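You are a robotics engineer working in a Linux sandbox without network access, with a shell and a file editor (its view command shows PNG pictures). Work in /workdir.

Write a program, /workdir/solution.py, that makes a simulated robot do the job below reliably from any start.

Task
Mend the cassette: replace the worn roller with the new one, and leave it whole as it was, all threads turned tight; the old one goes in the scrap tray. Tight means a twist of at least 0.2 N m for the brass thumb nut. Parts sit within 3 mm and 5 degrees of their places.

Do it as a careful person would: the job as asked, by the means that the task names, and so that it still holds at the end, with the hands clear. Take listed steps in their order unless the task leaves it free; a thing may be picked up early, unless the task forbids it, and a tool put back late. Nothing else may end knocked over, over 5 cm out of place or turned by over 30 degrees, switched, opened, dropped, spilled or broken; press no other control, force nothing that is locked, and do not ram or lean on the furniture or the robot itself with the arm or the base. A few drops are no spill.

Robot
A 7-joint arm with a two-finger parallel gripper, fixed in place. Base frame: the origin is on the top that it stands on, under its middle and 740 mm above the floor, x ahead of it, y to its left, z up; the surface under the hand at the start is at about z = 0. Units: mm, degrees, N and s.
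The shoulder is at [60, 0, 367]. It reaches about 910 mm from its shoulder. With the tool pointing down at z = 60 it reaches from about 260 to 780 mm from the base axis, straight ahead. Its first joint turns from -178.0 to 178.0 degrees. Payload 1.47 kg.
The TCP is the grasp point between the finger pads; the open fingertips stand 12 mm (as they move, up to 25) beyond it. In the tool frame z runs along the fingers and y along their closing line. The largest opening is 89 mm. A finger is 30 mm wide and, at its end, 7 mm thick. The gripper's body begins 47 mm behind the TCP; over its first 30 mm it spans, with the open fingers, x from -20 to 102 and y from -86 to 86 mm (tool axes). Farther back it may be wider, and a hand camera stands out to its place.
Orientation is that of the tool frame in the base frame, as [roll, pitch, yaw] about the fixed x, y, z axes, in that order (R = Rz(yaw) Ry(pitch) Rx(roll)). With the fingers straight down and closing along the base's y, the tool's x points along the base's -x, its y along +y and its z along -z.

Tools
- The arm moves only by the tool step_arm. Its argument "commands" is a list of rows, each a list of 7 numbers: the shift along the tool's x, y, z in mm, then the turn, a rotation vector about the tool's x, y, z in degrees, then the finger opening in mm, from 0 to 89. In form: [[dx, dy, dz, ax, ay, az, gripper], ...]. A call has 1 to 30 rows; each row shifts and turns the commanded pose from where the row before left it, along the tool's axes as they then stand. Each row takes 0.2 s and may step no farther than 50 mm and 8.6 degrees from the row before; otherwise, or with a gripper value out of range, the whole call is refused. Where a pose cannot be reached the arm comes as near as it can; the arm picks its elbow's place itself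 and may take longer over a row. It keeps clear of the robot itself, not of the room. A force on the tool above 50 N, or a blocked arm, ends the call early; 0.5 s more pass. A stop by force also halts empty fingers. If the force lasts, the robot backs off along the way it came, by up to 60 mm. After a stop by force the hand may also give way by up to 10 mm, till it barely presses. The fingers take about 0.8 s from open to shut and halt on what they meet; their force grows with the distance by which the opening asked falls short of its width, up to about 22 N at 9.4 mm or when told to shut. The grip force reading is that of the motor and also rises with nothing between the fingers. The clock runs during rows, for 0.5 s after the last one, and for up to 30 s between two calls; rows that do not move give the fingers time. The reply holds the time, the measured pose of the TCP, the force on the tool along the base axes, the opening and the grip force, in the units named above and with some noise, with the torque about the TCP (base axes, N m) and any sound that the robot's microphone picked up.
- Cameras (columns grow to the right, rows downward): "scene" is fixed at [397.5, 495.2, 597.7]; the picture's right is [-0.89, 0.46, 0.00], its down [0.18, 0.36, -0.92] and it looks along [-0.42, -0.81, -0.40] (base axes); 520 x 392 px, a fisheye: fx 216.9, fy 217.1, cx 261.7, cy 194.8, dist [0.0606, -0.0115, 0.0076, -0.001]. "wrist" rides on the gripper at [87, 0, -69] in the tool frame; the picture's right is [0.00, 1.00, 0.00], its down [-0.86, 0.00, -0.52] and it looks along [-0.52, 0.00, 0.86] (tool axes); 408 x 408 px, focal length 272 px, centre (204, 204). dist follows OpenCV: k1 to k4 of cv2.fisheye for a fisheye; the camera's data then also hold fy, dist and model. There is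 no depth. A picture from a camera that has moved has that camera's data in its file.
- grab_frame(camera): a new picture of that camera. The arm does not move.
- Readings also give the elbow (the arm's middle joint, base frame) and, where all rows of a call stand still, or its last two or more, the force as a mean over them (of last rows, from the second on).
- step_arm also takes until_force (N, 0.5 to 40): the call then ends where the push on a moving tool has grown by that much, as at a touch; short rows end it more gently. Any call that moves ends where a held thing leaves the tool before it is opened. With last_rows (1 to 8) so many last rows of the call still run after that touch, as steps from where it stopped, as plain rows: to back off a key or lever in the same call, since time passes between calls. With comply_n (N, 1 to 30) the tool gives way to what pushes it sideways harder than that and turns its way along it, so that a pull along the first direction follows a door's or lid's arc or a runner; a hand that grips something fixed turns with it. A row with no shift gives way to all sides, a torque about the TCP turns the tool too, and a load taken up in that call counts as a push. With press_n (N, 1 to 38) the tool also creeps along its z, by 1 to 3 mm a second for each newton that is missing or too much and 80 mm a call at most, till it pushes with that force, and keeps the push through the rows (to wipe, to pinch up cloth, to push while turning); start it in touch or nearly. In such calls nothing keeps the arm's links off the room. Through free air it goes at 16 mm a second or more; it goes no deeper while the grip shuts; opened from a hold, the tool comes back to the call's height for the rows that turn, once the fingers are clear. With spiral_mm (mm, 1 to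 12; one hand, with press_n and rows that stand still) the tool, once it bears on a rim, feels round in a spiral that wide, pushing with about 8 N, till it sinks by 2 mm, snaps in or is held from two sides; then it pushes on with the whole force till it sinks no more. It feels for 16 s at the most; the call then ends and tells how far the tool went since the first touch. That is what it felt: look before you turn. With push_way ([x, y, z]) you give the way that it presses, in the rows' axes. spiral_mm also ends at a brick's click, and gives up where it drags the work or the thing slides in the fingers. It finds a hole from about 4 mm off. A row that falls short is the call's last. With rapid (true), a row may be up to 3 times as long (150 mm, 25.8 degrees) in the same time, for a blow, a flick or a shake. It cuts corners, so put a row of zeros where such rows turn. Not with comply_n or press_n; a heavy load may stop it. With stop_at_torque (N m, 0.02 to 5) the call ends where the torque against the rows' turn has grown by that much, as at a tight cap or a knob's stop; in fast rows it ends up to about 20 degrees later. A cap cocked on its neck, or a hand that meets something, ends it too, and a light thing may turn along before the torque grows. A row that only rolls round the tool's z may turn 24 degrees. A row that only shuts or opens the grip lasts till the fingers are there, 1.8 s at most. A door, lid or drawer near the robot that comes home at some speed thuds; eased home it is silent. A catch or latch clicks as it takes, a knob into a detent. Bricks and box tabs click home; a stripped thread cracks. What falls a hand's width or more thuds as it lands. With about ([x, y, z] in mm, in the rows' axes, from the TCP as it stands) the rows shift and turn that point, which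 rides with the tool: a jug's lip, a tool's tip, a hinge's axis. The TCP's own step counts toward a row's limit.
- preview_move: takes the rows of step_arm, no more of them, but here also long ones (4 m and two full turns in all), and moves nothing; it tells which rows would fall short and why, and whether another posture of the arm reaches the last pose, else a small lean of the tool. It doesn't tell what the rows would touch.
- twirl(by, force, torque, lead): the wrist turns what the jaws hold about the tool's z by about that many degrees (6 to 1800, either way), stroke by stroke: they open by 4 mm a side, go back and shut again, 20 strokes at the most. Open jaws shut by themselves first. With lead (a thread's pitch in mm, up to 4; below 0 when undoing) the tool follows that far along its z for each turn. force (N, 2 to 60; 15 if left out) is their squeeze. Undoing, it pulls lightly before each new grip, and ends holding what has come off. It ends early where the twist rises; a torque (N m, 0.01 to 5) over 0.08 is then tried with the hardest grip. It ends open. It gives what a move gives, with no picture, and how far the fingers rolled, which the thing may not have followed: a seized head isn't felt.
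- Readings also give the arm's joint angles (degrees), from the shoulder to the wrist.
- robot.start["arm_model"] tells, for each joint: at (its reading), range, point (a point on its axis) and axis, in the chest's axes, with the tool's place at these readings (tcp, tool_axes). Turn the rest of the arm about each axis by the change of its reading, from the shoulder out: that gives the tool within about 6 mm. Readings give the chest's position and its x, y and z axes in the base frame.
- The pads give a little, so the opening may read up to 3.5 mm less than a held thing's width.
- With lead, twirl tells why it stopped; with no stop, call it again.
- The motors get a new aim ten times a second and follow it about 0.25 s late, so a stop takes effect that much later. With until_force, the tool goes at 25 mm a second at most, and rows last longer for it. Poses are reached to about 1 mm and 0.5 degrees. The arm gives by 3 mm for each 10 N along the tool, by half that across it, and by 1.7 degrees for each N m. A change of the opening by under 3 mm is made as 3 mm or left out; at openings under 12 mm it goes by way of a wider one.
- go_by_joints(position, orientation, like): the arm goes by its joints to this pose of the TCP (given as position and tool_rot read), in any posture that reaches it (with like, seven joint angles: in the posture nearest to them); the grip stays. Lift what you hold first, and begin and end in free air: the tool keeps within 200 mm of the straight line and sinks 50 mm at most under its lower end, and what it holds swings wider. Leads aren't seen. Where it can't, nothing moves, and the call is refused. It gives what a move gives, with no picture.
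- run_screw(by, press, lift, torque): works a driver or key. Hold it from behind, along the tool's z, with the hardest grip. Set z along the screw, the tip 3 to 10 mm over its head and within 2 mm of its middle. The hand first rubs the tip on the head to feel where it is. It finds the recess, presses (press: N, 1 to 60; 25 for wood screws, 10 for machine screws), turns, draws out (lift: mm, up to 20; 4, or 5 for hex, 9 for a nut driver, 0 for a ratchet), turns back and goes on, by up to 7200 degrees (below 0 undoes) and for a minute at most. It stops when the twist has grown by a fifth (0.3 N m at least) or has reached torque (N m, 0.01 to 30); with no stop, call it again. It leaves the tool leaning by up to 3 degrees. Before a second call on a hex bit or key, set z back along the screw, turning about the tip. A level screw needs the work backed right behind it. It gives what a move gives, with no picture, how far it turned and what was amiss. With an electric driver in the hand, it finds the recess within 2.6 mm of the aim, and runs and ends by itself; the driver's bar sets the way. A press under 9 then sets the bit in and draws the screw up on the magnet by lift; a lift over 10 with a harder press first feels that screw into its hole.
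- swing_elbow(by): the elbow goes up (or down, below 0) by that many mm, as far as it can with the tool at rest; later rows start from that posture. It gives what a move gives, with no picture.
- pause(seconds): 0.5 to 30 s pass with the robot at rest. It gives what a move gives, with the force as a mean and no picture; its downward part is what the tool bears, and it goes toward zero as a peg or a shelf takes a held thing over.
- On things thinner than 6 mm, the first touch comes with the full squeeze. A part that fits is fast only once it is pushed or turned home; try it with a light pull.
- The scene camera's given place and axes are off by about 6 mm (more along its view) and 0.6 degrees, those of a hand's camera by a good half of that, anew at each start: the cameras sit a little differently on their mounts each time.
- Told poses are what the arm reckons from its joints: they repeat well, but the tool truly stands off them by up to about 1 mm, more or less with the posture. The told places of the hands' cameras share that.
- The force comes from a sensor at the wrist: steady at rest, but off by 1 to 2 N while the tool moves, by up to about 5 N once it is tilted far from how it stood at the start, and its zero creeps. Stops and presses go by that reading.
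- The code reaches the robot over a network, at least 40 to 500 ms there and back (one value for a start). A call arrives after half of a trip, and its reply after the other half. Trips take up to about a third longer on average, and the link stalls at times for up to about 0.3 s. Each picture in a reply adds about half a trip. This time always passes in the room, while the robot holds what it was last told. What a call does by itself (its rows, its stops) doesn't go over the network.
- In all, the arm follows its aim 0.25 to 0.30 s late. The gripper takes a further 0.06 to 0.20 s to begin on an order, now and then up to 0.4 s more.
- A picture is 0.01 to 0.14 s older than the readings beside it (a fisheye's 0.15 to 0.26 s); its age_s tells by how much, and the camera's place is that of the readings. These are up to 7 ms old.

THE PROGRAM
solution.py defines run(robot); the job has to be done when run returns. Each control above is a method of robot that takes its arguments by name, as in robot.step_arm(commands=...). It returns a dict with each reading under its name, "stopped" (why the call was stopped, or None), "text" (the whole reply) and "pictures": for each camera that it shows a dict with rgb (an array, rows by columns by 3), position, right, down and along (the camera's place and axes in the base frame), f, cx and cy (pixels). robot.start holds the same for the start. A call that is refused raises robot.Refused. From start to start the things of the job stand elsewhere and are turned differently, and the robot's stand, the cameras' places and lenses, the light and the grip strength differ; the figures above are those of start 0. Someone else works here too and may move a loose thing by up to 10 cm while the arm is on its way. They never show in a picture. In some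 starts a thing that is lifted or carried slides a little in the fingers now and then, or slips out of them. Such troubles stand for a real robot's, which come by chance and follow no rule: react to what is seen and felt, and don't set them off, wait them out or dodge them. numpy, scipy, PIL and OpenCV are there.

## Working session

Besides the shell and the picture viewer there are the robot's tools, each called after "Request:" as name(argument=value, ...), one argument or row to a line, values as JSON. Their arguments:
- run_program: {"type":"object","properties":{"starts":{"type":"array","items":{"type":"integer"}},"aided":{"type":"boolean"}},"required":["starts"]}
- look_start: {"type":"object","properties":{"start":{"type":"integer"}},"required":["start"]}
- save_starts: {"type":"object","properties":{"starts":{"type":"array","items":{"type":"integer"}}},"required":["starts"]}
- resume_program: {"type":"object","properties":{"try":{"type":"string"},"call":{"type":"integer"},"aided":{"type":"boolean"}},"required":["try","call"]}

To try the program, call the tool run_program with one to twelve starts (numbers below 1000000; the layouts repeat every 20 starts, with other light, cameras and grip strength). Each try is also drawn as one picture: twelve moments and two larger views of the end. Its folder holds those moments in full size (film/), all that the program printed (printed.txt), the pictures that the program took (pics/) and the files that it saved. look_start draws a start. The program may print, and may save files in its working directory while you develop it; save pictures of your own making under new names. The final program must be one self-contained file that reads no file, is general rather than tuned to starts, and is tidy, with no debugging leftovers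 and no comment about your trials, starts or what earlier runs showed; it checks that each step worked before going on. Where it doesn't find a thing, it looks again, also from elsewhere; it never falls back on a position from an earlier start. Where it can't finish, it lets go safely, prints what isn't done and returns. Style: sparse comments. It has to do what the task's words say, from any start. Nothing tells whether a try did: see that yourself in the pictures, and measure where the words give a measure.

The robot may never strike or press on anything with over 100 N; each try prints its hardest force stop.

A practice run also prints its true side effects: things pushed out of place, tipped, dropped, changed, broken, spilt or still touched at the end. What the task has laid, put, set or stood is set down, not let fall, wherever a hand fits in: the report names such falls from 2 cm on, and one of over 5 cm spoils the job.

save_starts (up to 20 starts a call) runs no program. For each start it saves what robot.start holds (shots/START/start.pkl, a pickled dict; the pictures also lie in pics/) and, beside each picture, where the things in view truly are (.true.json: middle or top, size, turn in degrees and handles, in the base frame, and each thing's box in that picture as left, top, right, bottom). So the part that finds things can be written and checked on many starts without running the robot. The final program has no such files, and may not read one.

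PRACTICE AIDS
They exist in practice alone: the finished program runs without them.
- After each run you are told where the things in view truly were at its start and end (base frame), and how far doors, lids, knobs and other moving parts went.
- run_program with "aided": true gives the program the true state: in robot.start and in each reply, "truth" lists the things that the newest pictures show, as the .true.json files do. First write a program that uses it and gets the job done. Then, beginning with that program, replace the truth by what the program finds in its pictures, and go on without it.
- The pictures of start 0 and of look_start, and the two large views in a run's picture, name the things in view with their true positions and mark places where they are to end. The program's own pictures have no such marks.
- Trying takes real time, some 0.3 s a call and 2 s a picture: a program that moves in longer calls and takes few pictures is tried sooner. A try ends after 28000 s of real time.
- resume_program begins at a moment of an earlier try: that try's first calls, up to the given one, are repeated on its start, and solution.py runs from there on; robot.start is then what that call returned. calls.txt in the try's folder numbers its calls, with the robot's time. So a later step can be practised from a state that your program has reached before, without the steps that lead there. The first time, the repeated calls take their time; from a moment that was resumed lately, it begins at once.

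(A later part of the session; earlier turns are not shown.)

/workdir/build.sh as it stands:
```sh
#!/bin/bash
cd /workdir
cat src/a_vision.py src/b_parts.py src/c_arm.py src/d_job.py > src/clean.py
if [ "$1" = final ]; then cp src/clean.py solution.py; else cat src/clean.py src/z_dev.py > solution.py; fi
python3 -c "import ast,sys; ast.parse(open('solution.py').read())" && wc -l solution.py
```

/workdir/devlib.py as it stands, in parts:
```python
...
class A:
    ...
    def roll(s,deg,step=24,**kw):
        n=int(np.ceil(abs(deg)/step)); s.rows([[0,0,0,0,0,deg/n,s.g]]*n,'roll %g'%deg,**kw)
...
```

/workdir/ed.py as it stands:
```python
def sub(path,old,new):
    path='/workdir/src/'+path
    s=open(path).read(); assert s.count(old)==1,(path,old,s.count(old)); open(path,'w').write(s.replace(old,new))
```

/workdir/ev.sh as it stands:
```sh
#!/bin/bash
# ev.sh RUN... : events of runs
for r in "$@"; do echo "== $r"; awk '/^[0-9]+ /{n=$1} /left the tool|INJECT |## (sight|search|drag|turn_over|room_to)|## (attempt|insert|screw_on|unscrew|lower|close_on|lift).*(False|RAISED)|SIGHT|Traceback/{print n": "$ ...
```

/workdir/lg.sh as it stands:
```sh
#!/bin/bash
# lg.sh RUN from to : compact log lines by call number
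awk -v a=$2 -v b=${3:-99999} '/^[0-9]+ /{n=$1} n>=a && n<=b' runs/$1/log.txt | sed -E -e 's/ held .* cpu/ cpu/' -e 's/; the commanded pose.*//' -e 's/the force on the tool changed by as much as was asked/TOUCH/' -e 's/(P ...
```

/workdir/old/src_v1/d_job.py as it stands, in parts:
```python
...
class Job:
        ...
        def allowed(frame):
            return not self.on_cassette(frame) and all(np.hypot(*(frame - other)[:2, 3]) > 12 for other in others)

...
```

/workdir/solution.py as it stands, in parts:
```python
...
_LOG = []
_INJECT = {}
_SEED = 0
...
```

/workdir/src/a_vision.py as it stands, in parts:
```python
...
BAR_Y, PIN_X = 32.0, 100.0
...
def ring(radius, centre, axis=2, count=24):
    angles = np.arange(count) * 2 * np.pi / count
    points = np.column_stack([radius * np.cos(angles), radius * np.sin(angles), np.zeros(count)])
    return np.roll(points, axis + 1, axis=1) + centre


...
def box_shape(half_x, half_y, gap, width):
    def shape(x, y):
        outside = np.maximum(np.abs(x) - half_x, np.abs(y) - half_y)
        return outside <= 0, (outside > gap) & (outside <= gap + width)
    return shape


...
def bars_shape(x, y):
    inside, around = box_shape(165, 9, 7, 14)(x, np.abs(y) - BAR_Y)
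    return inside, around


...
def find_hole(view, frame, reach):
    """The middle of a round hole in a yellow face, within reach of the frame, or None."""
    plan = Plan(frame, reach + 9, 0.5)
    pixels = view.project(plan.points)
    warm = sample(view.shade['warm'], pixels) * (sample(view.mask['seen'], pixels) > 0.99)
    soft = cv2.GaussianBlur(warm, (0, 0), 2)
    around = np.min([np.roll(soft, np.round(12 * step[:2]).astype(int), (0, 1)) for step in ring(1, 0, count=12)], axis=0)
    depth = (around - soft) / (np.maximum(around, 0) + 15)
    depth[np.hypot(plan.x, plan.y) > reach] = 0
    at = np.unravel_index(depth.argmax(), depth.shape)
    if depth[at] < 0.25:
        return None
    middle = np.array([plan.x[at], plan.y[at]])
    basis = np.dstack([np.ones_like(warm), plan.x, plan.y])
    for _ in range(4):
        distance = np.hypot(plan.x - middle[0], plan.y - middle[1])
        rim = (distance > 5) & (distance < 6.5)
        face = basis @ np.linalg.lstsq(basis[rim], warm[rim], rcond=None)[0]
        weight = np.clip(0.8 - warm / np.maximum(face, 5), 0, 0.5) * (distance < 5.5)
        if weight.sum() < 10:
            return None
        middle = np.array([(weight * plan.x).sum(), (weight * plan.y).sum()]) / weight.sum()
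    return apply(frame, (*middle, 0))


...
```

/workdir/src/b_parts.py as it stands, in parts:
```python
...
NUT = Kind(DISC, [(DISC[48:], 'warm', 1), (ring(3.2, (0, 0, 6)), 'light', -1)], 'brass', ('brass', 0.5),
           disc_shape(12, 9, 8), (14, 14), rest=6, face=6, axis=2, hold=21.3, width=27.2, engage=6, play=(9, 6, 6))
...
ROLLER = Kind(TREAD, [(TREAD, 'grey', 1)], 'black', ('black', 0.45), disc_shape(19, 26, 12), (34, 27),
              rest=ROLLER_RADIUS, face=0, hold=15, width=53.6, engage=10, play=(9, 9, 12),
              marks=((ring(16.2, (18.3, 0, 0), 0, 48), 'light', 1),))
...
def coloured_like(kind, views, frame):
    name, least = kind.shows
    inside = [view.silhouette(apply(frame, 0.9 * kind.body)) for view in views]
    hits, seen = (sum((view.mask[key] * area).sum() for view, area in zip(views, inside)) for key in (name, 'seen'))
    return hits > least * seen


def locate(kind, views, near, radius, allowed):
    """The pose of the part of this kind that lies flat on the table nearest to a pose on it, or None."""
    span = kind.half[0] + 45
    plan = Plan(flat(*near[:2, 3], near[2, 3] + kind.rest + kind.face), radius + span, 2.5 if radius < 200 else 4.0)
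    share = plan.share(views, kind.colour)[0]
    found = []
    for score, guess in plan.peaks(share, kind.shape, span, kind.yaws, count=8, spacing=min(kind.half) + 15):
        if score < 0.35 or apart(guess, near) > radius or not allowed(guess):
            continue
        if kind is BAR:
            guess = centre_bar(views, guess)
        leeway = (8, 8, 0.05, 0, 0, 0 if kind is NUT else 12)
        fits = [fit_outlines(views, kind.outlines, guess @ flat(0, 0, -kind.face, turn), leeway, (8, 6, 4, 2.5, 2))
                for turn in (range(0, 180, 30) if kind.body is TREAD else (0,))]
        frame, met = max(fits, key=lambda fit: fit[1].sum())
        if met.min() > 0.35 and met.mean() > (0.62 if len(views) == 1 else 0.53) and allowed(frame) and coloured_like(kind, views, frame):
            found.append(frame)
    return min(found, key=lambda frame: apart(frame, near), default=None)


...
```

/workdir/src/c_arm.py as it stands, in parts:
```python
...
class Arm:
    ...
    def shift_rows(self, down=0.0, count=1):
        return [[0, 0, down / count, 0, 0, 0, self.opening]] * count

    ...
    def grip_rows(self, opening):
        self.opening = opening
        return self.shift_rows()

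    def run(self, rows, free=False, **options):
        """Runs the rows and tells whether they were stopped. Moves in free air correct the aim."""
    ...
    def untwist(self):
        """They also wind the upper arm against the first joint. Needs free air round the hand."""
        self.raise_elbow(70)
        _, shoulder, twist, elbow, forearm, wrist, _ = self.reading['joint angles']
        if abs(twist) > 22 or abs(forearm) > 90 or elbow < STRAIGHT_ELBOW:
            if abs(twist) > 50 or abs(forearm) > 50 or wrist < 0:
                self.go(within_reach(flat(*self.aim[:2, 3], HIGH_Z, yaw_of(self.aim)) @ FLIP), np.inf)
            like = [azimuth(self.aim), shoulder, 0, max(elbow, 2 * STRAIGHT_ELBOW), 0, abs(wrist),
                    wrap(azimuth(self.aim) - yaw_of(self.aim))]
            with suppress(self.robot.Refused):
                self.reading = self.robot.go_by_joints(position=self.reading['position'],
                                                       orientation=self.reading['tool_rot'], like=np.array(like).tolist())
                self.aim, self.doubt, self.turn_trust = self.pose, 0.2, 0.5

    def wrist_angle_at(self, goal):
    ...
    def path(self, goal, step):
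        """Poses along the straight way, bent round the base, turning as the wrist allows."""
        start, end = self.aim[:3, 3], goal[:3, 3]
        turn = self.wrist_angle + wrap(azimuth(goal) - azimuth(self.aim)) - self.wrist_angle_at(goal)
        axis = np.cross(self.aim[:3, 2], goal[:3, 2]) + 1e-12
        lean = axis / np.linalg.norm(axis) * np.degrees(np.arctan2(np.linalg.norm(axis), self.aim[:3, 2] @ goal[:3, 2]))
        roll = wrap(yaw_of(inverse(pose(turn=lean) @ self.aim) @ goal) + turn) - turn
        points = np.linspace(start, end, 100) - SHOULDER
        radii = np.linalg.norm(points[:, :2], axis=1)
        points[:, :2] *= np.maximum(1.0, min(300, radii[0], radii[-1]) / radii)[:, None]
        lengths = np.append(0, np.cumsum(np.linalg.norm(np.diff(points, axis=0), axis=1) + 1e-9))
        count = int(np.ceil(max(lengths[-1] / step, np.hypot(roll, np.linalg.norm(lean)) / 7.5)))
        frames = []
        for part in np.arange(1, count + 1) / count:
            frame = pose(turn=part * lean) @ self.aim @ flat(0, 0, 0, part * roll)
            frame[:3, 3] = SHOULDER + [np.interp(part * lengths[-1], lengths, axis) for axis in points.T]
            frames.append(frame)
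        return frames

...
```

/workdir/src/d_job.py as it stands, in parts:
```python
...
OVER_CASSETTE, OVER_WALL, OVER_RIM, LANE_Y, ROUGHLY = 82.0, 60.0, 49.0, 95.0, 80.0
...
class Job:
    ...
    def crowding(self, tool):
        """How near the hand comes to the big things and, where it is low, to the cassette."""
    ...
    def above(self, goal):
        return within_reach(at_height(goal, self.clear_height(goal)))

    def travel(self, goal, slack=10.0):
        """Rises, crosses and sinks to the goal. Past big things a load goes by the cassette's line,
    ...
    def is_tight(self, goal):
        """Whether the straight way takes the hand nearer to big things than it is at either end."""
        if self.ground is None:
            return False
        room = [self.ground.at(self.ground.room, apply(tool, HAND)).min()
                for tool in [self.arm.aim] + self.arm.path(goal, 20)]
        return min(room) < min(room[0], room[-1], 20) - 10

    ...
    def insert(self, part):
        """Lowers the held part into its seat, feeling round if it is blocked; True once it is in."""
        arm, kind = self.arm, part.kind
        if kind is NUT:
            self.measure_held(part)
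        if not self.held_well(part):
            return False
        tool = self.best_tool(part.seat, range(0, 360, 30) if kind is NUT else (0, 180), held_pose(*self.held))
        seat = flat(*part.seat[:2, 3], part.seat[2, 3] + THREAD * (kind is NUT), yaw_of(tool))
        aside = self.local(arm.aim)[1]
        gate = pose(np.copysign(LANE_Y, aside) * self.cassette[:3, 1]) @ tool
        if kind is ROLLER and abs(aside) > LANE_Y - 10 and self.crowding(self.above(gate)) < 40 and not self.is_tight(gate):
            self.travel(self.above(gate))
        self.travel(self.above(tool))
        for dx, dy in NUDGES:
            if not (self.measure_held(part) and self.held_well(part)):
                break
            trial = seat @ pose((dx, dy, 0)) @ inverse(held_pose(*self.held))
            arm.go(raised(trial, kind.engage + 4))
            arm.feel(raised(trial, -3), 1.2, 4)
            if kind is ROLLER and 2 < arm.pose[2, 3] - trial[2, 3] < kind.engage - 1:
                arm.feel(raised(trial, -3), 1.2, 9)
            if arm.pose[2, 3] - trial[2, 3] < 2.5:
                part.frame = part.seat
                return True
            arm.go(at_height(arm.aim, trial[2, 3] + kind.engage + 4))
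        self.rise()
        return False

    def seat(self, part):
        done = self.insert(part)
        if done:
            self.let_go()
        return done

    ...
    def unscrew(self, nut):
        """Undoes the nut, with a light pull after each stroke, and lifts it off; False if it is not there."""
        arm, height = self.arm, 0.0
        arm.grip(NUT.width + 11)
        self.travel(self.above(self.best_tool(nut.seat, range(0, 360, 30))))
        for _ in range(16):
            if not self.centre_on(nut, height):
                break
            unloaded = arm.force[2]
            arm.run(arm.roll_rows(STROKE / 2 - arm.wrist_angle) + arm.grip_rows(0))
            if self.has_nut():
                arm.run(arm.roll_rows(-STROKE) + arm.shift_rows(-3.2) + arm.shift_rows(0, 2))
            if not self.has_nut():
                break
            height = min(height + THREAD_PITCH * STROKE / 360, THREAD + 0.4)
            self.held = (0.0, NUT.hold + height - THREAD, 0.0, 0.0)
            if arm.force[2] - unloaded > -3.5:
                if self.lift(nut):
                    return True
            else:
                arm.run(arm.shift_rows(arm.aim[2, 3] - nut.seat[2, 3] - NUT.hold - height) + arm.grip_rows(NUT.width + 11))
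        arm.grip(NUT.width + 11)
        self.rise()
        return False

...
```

```bash
cd /workdir && python3 - <<'E'
from ed import sub
sub('a_vision.py','''    around = np.min([np.roll(soft, np.round(12 * step[:2]).astype(int), (0, 1)) for step in ring(1, 0, count=12)], axis=0)
''','''    steps = ring(12, 0, count=12)[:, :2].round().astype(int)
    around = np.min([np.roll(soft, step, (0, 1)) for step in steps], axis=0)
''')
sub('a_vision.py','''    inside, around = box_shape(165, 9, 7, 14)(x, np.abs(y) - BAR_Y)
    return inside, around
''','''    return box_shape(165, 9, 7, 14)(x, np.abs(y) - BAR_Y)
''')
sub('b_parts.py','''        if met.min() > 0.35 and met.mean() > (0.62 if len(views) == 1 else 0.53) and allowed(frame) and coloured_like(kind, views, frame):
''','''        outlined = met.min() > 0.35 and met.mean() > (0.62 if len(views) == 1 else 0.53)
        if outlined and allowed(frame) and coloured_like(kind, views, frame):
''')
sub('c_arm.py','''        lean = axis / np.linalg.norm(axis) * np.degrees(np.arctan2(np.linalg.norm(axis), self.aim[:3, 2] @ goal[:3, 2]))
''','''        sine = np.linalg.norm(axis)
        lean = axis / sine * np.degrees(np.arctan2(sine, self.aim[:3, 2] @ goal[:3, 2]))
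''')
sub('c_arm.py','''                self.reading = self.robot.go_by_joints(position=self.reading['position'],
                                                       orientation=self.reading['tool_rot'], like=np.array(like).tolist())
''','''                self.reading = self.robot.go_by_joints(
                    position=self.reading['position'], orientation=self.reading['tool_rot'],
                    like=[float(angle) for angle in like])
''')
sub('d_job.py','''        if kind is ROLLER and abs(aside) > LANE_Y - 10 and self.crowding(self.above(gate)) < 40 and not self.is_tight(gate):
            self.travel(self.above(gate))
''','''        if kind is ROLLER and abs(aside) > LANE_Y - 10:
            if self.crowding(self.above(gate)) < 40 and not self.is_tight(gate):
                self.travel(self.above(gate))
''')
sub('d_job.py','''                arm.run(arm.shift_rows(arm.aim[2, 3] - nut.seat[2, 3] - NUT.hold - height) + arm.grip_rows(NUT.width + 11))
''','''                pulled = arm.aim[2, 3] - nut.seat[2, 3] - NUT.hold - height
                arm.run(arm.shift_rows(pulled) + arm.grip_rows(NUT.width + 11))
''')
E
./build.sh && awk 'length>120{print FILENAME": "FNR": "length}' src/[a-d]_*.py; sed -i "s/^_INJECT = {}/_INJECT = {'nut':.6,'bar':.6,'roller':.3}/" solution.py
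```

```text
1702 solution.py
```

Request:
run_program(
  starts=[233,235,249,250,251,252,254,255],
  aided=true,
)

```text
start 233: the program ran to its end; ended at 1170 s after 644 calls; force stops 0; side effects: none; picture: runs/033_start233/film.png
truly, at the start (base frame, mm): roller middle [270.0, 330.0, 44.0], turned 0.0 degrees; roller middle [350.0, 330.0, 44.0], turned 0.0 degrees; roller middle [510.0, 146.0, 27.0], turned -145.0 degrees; roller middle [550.0, 330.0, 44.0], turned 0.0 degrees; keeper bar middle [410.0, 298.0, 54.0], turned 0.0 degrees; keeper bar middle [410.0, 362.0, 54.0], turned 0.0 degrees; brass thumb nut middle [410.0, 298.0, 64.0], turned 0.0 degrees; brass thumb nut middle [410.0, 362.0, 64.0], turned 0.0 degrees; worn roller middle [470.0, 330.0, 44.0], turned 0.0 degrees; scrap tray top [110.0, 310.0, 4.0], turned 0.0 degrees; scrap tray middle [110.0, 310.0, 20.0], turned 0.0 degrees; leaflet middle [479.0, 583.0, 133.0], turned 1.0 degrees
truly, at the end (base frame, mm): roller middle [270.0, 331.0, 44.0], turned 0.0 degrees; roller middle [351.0, 331.0, 44.0], turned 0.0 degrees; roller middle [471.0, 331.0, 44.0], turned 180.0 degrees; roller middle [550.0, 330.0, 44.0], turned 0.0 degrees; keeper bar middle [411.0, 298.0, 54.0], turned -180.0 degrees; keeper bar middle [410.0, 363.0, 54.0], turned 0.0 degrees; brass thumb nut middle [410.0, 298.0, 64.0], turned -113.0 degrees; brass thumb nut middle [410.0, 362.0, 64.0], turned 24.0 degrees; worn roller middle [109.0, 309.0, 31.0], turned 0.0 degrees; scrap tray top [110.0, 310.0, 4.0], turned 0.0 degrees; leaflet middle [479.0, 583.0, 133.0], turned 1.0 degrees; roller stand middle [700.0, 290.0, 20.0], turned 0.0 degrees; scrap tray middle [110.0, 310.0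, 20.0], turned 0.0 degrees
Done. Twists: 0.30 and 0.32 N m.

start 235: the program ran to its end; ended at 1541 s after 808 calls; force stops 0; side effects: none; picture: runs/033_start235/film.png
truly, at the start (base frame, mm): roller middle [320.0, 280.0, 44.0], turned 0.0 degrees; roller middle [400.0, 280.0, 44.0], turned 0.0 degrees; roller middle [716.0, 365.0, 27.0], turned 7.0 degrees; roller middle [600.0, 280.0, 44.0], turned 0.0 degrees; keeper bar middle [460.0, 248.0, 54.0], turned 0.0 degrees; keeper bar middle [460.0, 312.0, 54.0], turned 0.0 degrees; brass thumb nut middle [460.0, 248.0, 64.0], turned 0.0 degrees; brass thumb nut middle [460.0, 312.0, 64.0], turned 0.0 degrees; worn roller middle [520.0, 280.0, 44.0], turned 0.0 degrees; scrap tray top [160.0, 260.0, 4.0], turned 0.0 degrees; scrap tray middle [160.0, 260.0, 20.0], turned 0.0 degrees
truly, at the end (base frame, mm): roller middle [320.0, 280.0, 44.0], turned 0.0 degrees; roller middle [400.0, 280.0, 44.0], turned 0.0 degrees; roller middle [520.0, 279.0, 44.0], turned 180.0 degrees; roller middle [600.0, 280.0, 44.0], turned 0.0 degrees; keeper bar middle [461.0, 248.0, 54.0], turned 0.0 degrees; keeper bar middle [460.0, 312.0, 54.0], turned 0.0 degrees; brass thumb nut middle [460.0, 248.0, 64.0], turned -89.0 degrees; brass thumb nut middle [460.0, 312.0, 64.0], turned 138.0 degrees; worn roller middle [159.0, 258.0, 31.0], turned 0.0 degrees; scrap tray top [160.0, 260.0, 4.0], turned 0.0 degrees; leaflet middle [575.0, 537.0, 133.0], turned 7.0 degrees; roller stand middle [750.0, 240.0, 20.0], turned 0.0 degrees; scrap tray middle [160.0, 260.0, 20.0], turned 0.0 degrees
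Done. Twists: 0.35 and 0.36 N m.

start 249: the program ran to its end; ended at 1128 s after 611 calls; force stops 0; side effects: none; picture: runs/033_start249/film.png
truly, at the start (base frame, mm): roller middle [530.0, 170.0, 44.0], turned 180.0 degrees; roller middle [450.0, 170.0, 44.0], turned 180.0 degrees; roller middle [190.0, 458.0, 27.0], turned 111.0 degrees; roller middle [250.0, 170.0, 44.0], turned 180.0 degrees; keeper bar middle [390.0, 202.0, 54.0], turned -180.0 degrees; keeper bar middle [390.0, 138.0, 54.0], turned -180.0 degrees; brass thumb nut middle [390.0, 202.0, 64.0], turned -180.0 degrees; brass thumb nut middle [390.0, 138.0, 64.0], turned -180.0 degrees; worn roller middle [330.0, 170.0, 44.0], turned 180.0 degrees; scrap tray top [690.0, 190.0, 4.0], turned 180.0 degrees
truly, at the end (base frame, mm): roller middle [530.0, 170.0, 44.0], turned 180.0 degrees; roller middle [450.0, 170.0, 44.0], turned 180.0 degrees; roller middle [330.0, 169.0, 44.0], turned 180.0 degrees; roller middle [250.0, 170.0, 44.0], turned 180.0 degrees; keeper bar middle [390.0, 202.0, 54.0], turned 0.0 degrees; keeper bar middle [391.0, 139.0, 54.0], turned 0.0 degrees; brass thumb nut middle [390.0, 202.0, 64.0], turned -136.0 degrees; brass thumb nut middle [390.0, 138.0, 64.0], turned -16.0 degrees; worn roller middle [690.0, 191.0, 31.0], turned -180.0 degrees; scrap tray top [690.0, 190.0, 4.0], turned 180.0 degrees; leaflet middle [520.0, -81.0, 133.0], turned 170.0 degrees; scrap tray middle [690.0, 190.0, 20.0], turned 180.0 degrees; roller stand middle [100.0, 210.0, 20.0], turned 180.0 degrees
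Done. Twists: 0.25 and 0.27 N m.

start 250: the program ran to its end; ended at 1497 s after 745 calls; force stops 0; side effects: none; picture: runs/033_start250/film.png
truly, at the start (base frame, mm): roller middle [220.0, 330.0, 44.0], turned 0.0 degrees; roller middle [300.0, 330.0, 44.0], turned 0.0 degrees; roller middle [658.0, 433.0, 27.0], turned 95.0 degrees; roller middle [500.0, 330.0, 44.0], turned 0.0 degrees; keeper bar middle [360.0, 298.0, 54.0], turned 0.0 degrees; keeper bar middle [360.0, 362.0, 54.0], turned 0.0 degrees; brass thumb nut middle [360.0, 298.0, 64.0], turned 0.0 degrees; brass thumb nut middle [360.0, 362.0, 64.0], turned 0.0 degrees; worn roller middle [420.0, 330.0, 44.0], turned 0.0 degrees; scrap tray top [60.0, 310.0, 4.0], turned 0.0 degrees
truly, at the end (base frame, mm): roller middle [220.0, 330.0, 44.0], turned 0.0 degrees; roller middle [300.0, 330.0, 44.0], turned 0.0 degrees; roller middle [420.0, 330.0, 44.0], turned 0.0 degrees; roller middle [500.0, 330.0, 44.0], turned 0.0 degrees; keeper bar middle [361.0, 298.0, 54.0], turned 0.0 degrees; keeper bar middle [361.0, 362.0, 54.0], turned 0.0 degrees; brass thumb nut middle [360.0, 298.0, 64.0], turned -129.0 degrees; brass thumb nut middle [360.0, 362.0, 64.0], turned -124.0 degrees; worn roller middle [67.0, 310.0, 31.0], turned 0.0 degrees; scrap tray top [60.0, 310.0, 4.0], turned 0.0 degrees; roller stand middle [650.0, 290.0, 20.0], turned 0.0 degrees; scrap tray middle [60.0, 310.0, 20.0], turned 0.0 degrees
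Done. Twists: 0.32 and 0.32 N m.

start 251: the program ran to its end; ended at 1258 s after 600 calls; force stops 0; side effects: none; picture: runs/033_start251/film.png
truly, at the start (base frame, mm): roller middle [270.0, 330.0, 44.0], turned 0.0 degrees; roller middle [350.0, 330.0, 44.0], turned 0.0 degrees; roller middle [739.0, 108.0, 27.0], turned -36.0 degrees; roller middle [550.0, 330.0, 44.0], turned 0.0 degrees; keeper bar middle [410.0, 298.0, 54.0], turned 0.0 degrees; keeper bar middle [410.0, 362.0, 54.0], turned 0.0 degrees; brass thumb nut middle [410.0, 298.0, 64.0], turned 0.0 degrees; brass thumb nut middle [410.0, 362.0, 64.0], turned 0.0 degrees; worn roller middle [470.0, 330.0, 44.0], turned 0.0 degrees; scrap tray top [110.0, 310.0, 4.0], turned 0.0 degrees; leaflet middle [451.0, 568.0, 133.0], turned -11.0 degrees; scrap tray middle [110.0, 310.0, 20.0], turned 0.0 degrees
truly, at the end (base frame, mm): roller middle [270.0, 330.0, 44.0], turned 0.0 degrees; roller middle [350.0, 330.0, 44.0], turned 0.0 degrees; roller middle [470.0, 329.0, 44.0], turned -179.0 degrees; roller middle [550.0, 330.0, 44.0], turned 0.0 degrees; keeper bar middle [410.0, 298.0, 54.0], turned 0.0 degrees; keeper bar middle [411.0, 362.0, 54.0], turned 0.0 degrees; brass thumb nut middle [410.0, 298.0, 64.0], turned -106.0 degrees; brass thumb nut middle [410.0, 362.0, 64.0], turned 174.0 degrees; worn roller middle [114.0, 314.0, 31.0], turned 0.0 degrees; scrap tray top [110.0, 310.0, 4.0], turned 0.0 degrees; leaflet middle [451.0, 568.0, 133.0], turned -11.0 degrees; roller stand middle [700.0, 290.0, 20.0], turned 0.0 degrees; scrap tray middle [110.0, 310.0, 20.0], turned 0.0 degrees
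Done. Twists: 0.31 and 0.27 N m.

start 252: the program ran to its end; ended at 1348 s after 603 calls; force stops 0; side effects: none; picture: runs/033_start252/film.png
truly, at the start (base frame, mm): roller middle [330.0, 330.0, 44.0], turned -90.0 degrees; roller middle [330.0, 250.0, 44.0], turned -90.0 degrees; roller middle [280.0, -207.0, 27.0], turned 51.0 degrees; roller middle [330.0, 50.0, 44.0], turned -90.0 degrees; keeper bar middle [298.0, 190.0, 54.0], turned -90.0 degrees; keeper bar middle [362.0, 190.0, 54.0], turned -90.0 degrees; brass thumb nut middle [298.0, 190.0, 64.0], turned -90.0 degrees; brass thumb nut middle [362.0, 190.0, 64.0], turned -90.0 degrees; worn roller middle [330.0, 130.0, 44.0], turned -90.0 degrees; scrap tray top [310.0, 490.0, 4.0], turned -90.0 degrees; leaflet middle [581.0, 186.0, 133.0], turned -79.0 degrees; roller stand middle [290.0, -100.0, 20.0], turned -90.0 degrees
truly, at the end (base frame, mm): roller middle [330.0, 330.0, 44.0], turned -90.0 degrees; roller middle [330.0, 250.0, 44.0], turned -90.0 degrees; roller middle [330.0, 130.0, 44.0], turned 91.0 degrees; roller middle [330.0, 50.0, 44.0], turned -90.0 degrees; keeper bar middle [298.0, 190.0, 54.0], turned -90.0 degrees; keeper bar middle [362.0, 191.0, 54.0], turned -90.0 degrees; brass thumb nut middle [362.0, 190.0, 64.0], turned -39.0 degrees; brass thumb nut middle [298.0, 190.0, 64.0], turned -123.0 degrees; worn roller middle [307.0, 488.0, 31.0], turned -90.0 degrees; leaflet middle [581.0, 186.0, 133.0], turned -79.0 degrees; scrap tray middle [310.0, 490.0, 20.0], turned -90.0 degrees; roller stand middle [290.0, -100.0, 20.0], turned -90.0 degrees
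Done. Twists: 0.28 and 0.28 N m.

start 254: the program ran to its end; ended at 1119 s after 534 calls; force stops 0; side effects: none; picture: runs/033_start254/film.png
truly, at the start (base frame, mm): roller middle [270.0, 280.0, 44.0], turned 0.0 degrees; roller middle [350.0, 280.0, 44.0], turned 0.0 degrees; roller middle [518.0, 381.0, 27.0], turned -147.0 degrees; roller middle [550.0, 280.0, 44.0], turned 0.0 degrees; keeper bar middle [410.0, 248.0, 54.0], turned 0.0 degrees; keeper bar middle [410.0, 312.0, 54.0], turned 0.0 degrees; brass thumb nut middle [410.0, 248.0, 64.0], turned 0.0 degrees; brass thumb nut middle [410.0, 312.0, 64.0], turned 0.0 degrees; worn roller middle [470.0, 280.0, 44.0], turned 0.0 degrees; scrap tray top [110.0, 260.0, 4.0], turned 0.0 degrees; scrap tray middle [110.0, 260.0, 20.0], turned 0.0 degrees
truly, at the end (base frame, mm): roller middle [270.0, 280.0, 44.0], turned 0.0 degrees; roller middle [350.0, 280.0, 44.0], turned 0.0 degrees; roller middle [470.0, 280.0, 44.0], turned -180.0 degrees; roller middle [550.0, 280.0, 44.0], turned 0.0 degrees; keeper bar middle [411.0, 248.0, 54.0], turned 0.0 degrees; keeper bar middle [411.0, 312.0, 54.0], turned 0.0 degrees; brass thumb nut middle [410.0, 248.0, 64.0], turned -4.0 degrees; brass thumb nut middle [410.0, 312.0, 64.0], turned -133.0 degrees; worn roller middle [113.0, 258.0, 31.0], turned 0.0 degrees; scrap tray top [110.0, 260.0, 4.0], turned 0.0 degrees; roller stand middle [700.0, 240.0, 20.0], turned 0.0 degrees; leaflet middle [443.0, 575.0, 133.0], turned 0.0 degrees; scrap tray middle [110.0, 260.0, 20.0], turned 0.0 degrees
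Done. Twists: 0.32 and 0.34 N m.

start 255: the program ran to its end; ended at 1168 s after 767 calls; force stops 0; side effects: cassette nut0 on the floor; picture: runs/033_start255/film.png
truly, at the start (base frame, mm): roller middle [320.0, 280.0, 44.0], turned 0.0 degrees; roller middle [400.0, 280.0, 44.0], turned 0.0 degrees; roller middle [716.0, 365.0, 27.0], turned 7.0 degrees; roller middle [600.0, 280.0, 44.0], turned 0.0 degrees; keeper bar middle [460.0, 248.0, 54.0], turned 0.0 degrees; keeper bar middle [460.0, 312.0, 54.0], turned 0.0 degrees; brass thumb nut middle [460.0, 248.0, 64.0], turned 0.0 degrees; brass thumb nut middle [460.0, 312.0, 64.0], turned 0.0 degrees; worn roller middle [520.0, 280.0, 44.0], turned 0.0 degrees; scrap tray top [160.0, 260.0, 4.0], turned 0.0 degrees; scrap tray middle [160.0, 260.0, 20.0], turned 0.0 degrees
truly, at the end (base frame, mm): roller middle [320.0, 280.0, 44.0], turned 0.0 degrees; roller middle [400.0, 280.0, 44.0], turned 0.0 degrees; roller middle [521.0, 281.0, 44.0], turned -180.0 degrees; roller middle [600.0, 280.0, 44.0], turned 0.0 degrees; keeper bar middle [460.0, 248.0, 54.0], turned 0.0 degrees; keeper bar middle [460.0, 312.0, 54.0], turned 0.0 degrees; brass thumb nut middle [460.0, 312.0, 64.0], turned -104.0 degrees; worn roller middle [160.0, 260.0, 31.0], turned 0.0 degrees; scrap tray top [160.0, 260.0, 4.0], turned 0.0 degrees; roller stand middle [750.0, 240.0, 20.0], turned 0.0 degrees
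Stopped: the thumb nut was not found. Not done: screw on the thumb nuts; check the cassette.
```

```bash
cd /workdir && W=170 ./ev.sh 033_start255 | tail -32; W=210 ./lg.sh 033_start255 0 | grep -n -A6 "INJECT thumb nut on" | tail -24
```

```text
622:   ## sight (thumb nut) -> None held (-0.03,20.70,0.10,0.00)
622: SIGHT 622 thumb nut truth [] err None
631:   ## sight (thumb nut) -> None held (-0.03,20.70,0.10,0.00)
631: SIGHT 631 thumb nut truth [] err None
641:   ## sight (thumb nut) -> None held (-0.03,20.70,0.10,0.00)
641: SIGHT 641 thumb nut truth [] err None
651:   ## sight (thumb nut) -> None held (-0.03,20.70,0.10,0.00)
651: SIGHT 651 thumb nut truth [] err None
661:   ## sight (thumb nut) -> None held (-0.03,20.70,0.10,0.00)
661: SIGHT 661 thumb nut truth [] err None
670:   ## sight (thumb nut) -> None held (-0.03,20.70,0.10,0.00)
670: SIGHT 670 thumb nut truth [] err None
681:   ## sight (thumb nut) -> None held (-0.03,20.70,0.10,0.00)
681: SIGHT 681 thumb nut truth [] err None
691:   ## sight (thumb nut) -> None held (-0.03,20.70,0.10,0.00)
691: SIGHT 691 thumb nut truth [] err None
702:   ## sight (thumb nut) -> None held (-0.03,20.70,0.10,0.00)
702: SIGHT 702 thumb nut truth [] err None
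712:   ## sight (thumb nut) -> None held (-0.03,20.70,0.10,0.00)
712: SIGHT 712 thumb nut truth [] err None
721:   ## sight (thumb nut) -> None held (-0.03,20.70,0.10,0.00)
721: SIGHT 721 thumb nut truth [] err None
731:   ## sight (thumb nut) -> None held (-0.03,20.70,0.10,0.00)
731: SIGHT 731 thumb nut truth [] err None
742:   ## sight (thumb nut) -> None held (-0.03,20.70,0.10,0.00)
742: SIGHT 742 thumb nut truth [] err None
751:   ## sight (thumb nut) -> None held (-0.03,20.70,0.10,0.00)
751: SIGHT 751 thumb nut truth [] err None
762:   ## sight (thumb nut) -> None held (-0.03,20.70,0.10,0.00)
762: SIGHT 762 thumb nut truth [] err None
762:   ## search (thumb nut) RAISED Failed('the thumb nut was not found')
762:   ## attempt (thumb nut) RAISED Failed('the thumb nut was not found')
371:INJECT thumb nut on at [17. 13. 88.]
372-327 t557 go<travel<insert<screw_on 7 [460.1, 311.6, 121.6] [179.9, 0.0, -30.1] F [0.0, 0.0, 0.8] M 0.01 w 0.0 0.0 j [35, 25, 2, 120, -2, 34, 69] INJECTED drop
373-328 t559 go<travel<insert<screw_on 3 [460.1, 311.6, 121.5] [179.9, 0.0, -30.1] F [0.0, 0.02, 0.62] M 0.01 w 0.0 20.1 j [35, 25, 2, 120, -2, 34, 69] 
374-  ## insert (thumb nut) RAISED Dropped()
375-  ## screw_on (thumb nut) RAISED Dropped()
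376-329 t560 grip<let_go 1 [460.1, 311.6, 121.5] [179.9, 0.0, -30.1] F [-0.02, 0.04, 0.64] M 0.01 w 38.0 0.1 j [35, 25, 2, 120, -2, 34, 69] 
377-330 t561 go<rise<let_go 1 [460.8, 311.9, 122.7] [179.9, 0.0, -30.1] F [0.0, 0.2, 0.4] M 0.01 w 38.0 0.0 j [35, 25, 2, 119, -1, 34, 69] 
--
571:INJECT thumb nut on at [-0. 79. 88.]
572-518 t897 go<travel<insert<screw_on 4 [459.7, 247.4, 120.0] [179.9, 0.1, -29.8] F [1.0, 0.3, 0.3] M 0.01 w 0.0 0.0 j [35, 20, -3, 128, 2, 30, 59] INJECTED drop
573-519 t899 go<travel<insert<screw_on 3 [459.8, 247.3, 121.0] [179.9, 0.1, -29.8] F [0.84, 0.05, 0.45] M 0.01 w 0.0 22.9 j [35, 20, -3, 128, 2, 31, 59]  heard: thud, thud
574-  ## insert (thumb nut) RAISED Dropped()
575-  ## screw_on (thumb nut) RAISED Dropped()
576-520 t900 grip<let_go 1 [459.8, 247.3, 121.0] [179.9, 0.1, -29.8] F [0.81, 0.05, 0.49] M 0.01 w 38.9 0.0 j [35, 20, -3, 128, 2, 31, 59] 
577-521 t901 go<rise<let_go 1 [459.8, 247.0, 123.1] [179.9, 0.1, -29.8] F [0.9, 0.1, 0.0] M 0.0 w 38.9 0.0 j [35, 20, -3, 128, 2, 31, 59] 
```

```bash
cd /workdir && mkdir -p old/src_v7 && cp src/*.py old/src_v7/ && ./build.sh final && grep -c "_INJECT\|truth" solution.py; md5sum solution.py
```

```text
1575 solution.py
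0
f455986eb3d69dc4c4e5a39ac5ad670b  solution.py
```

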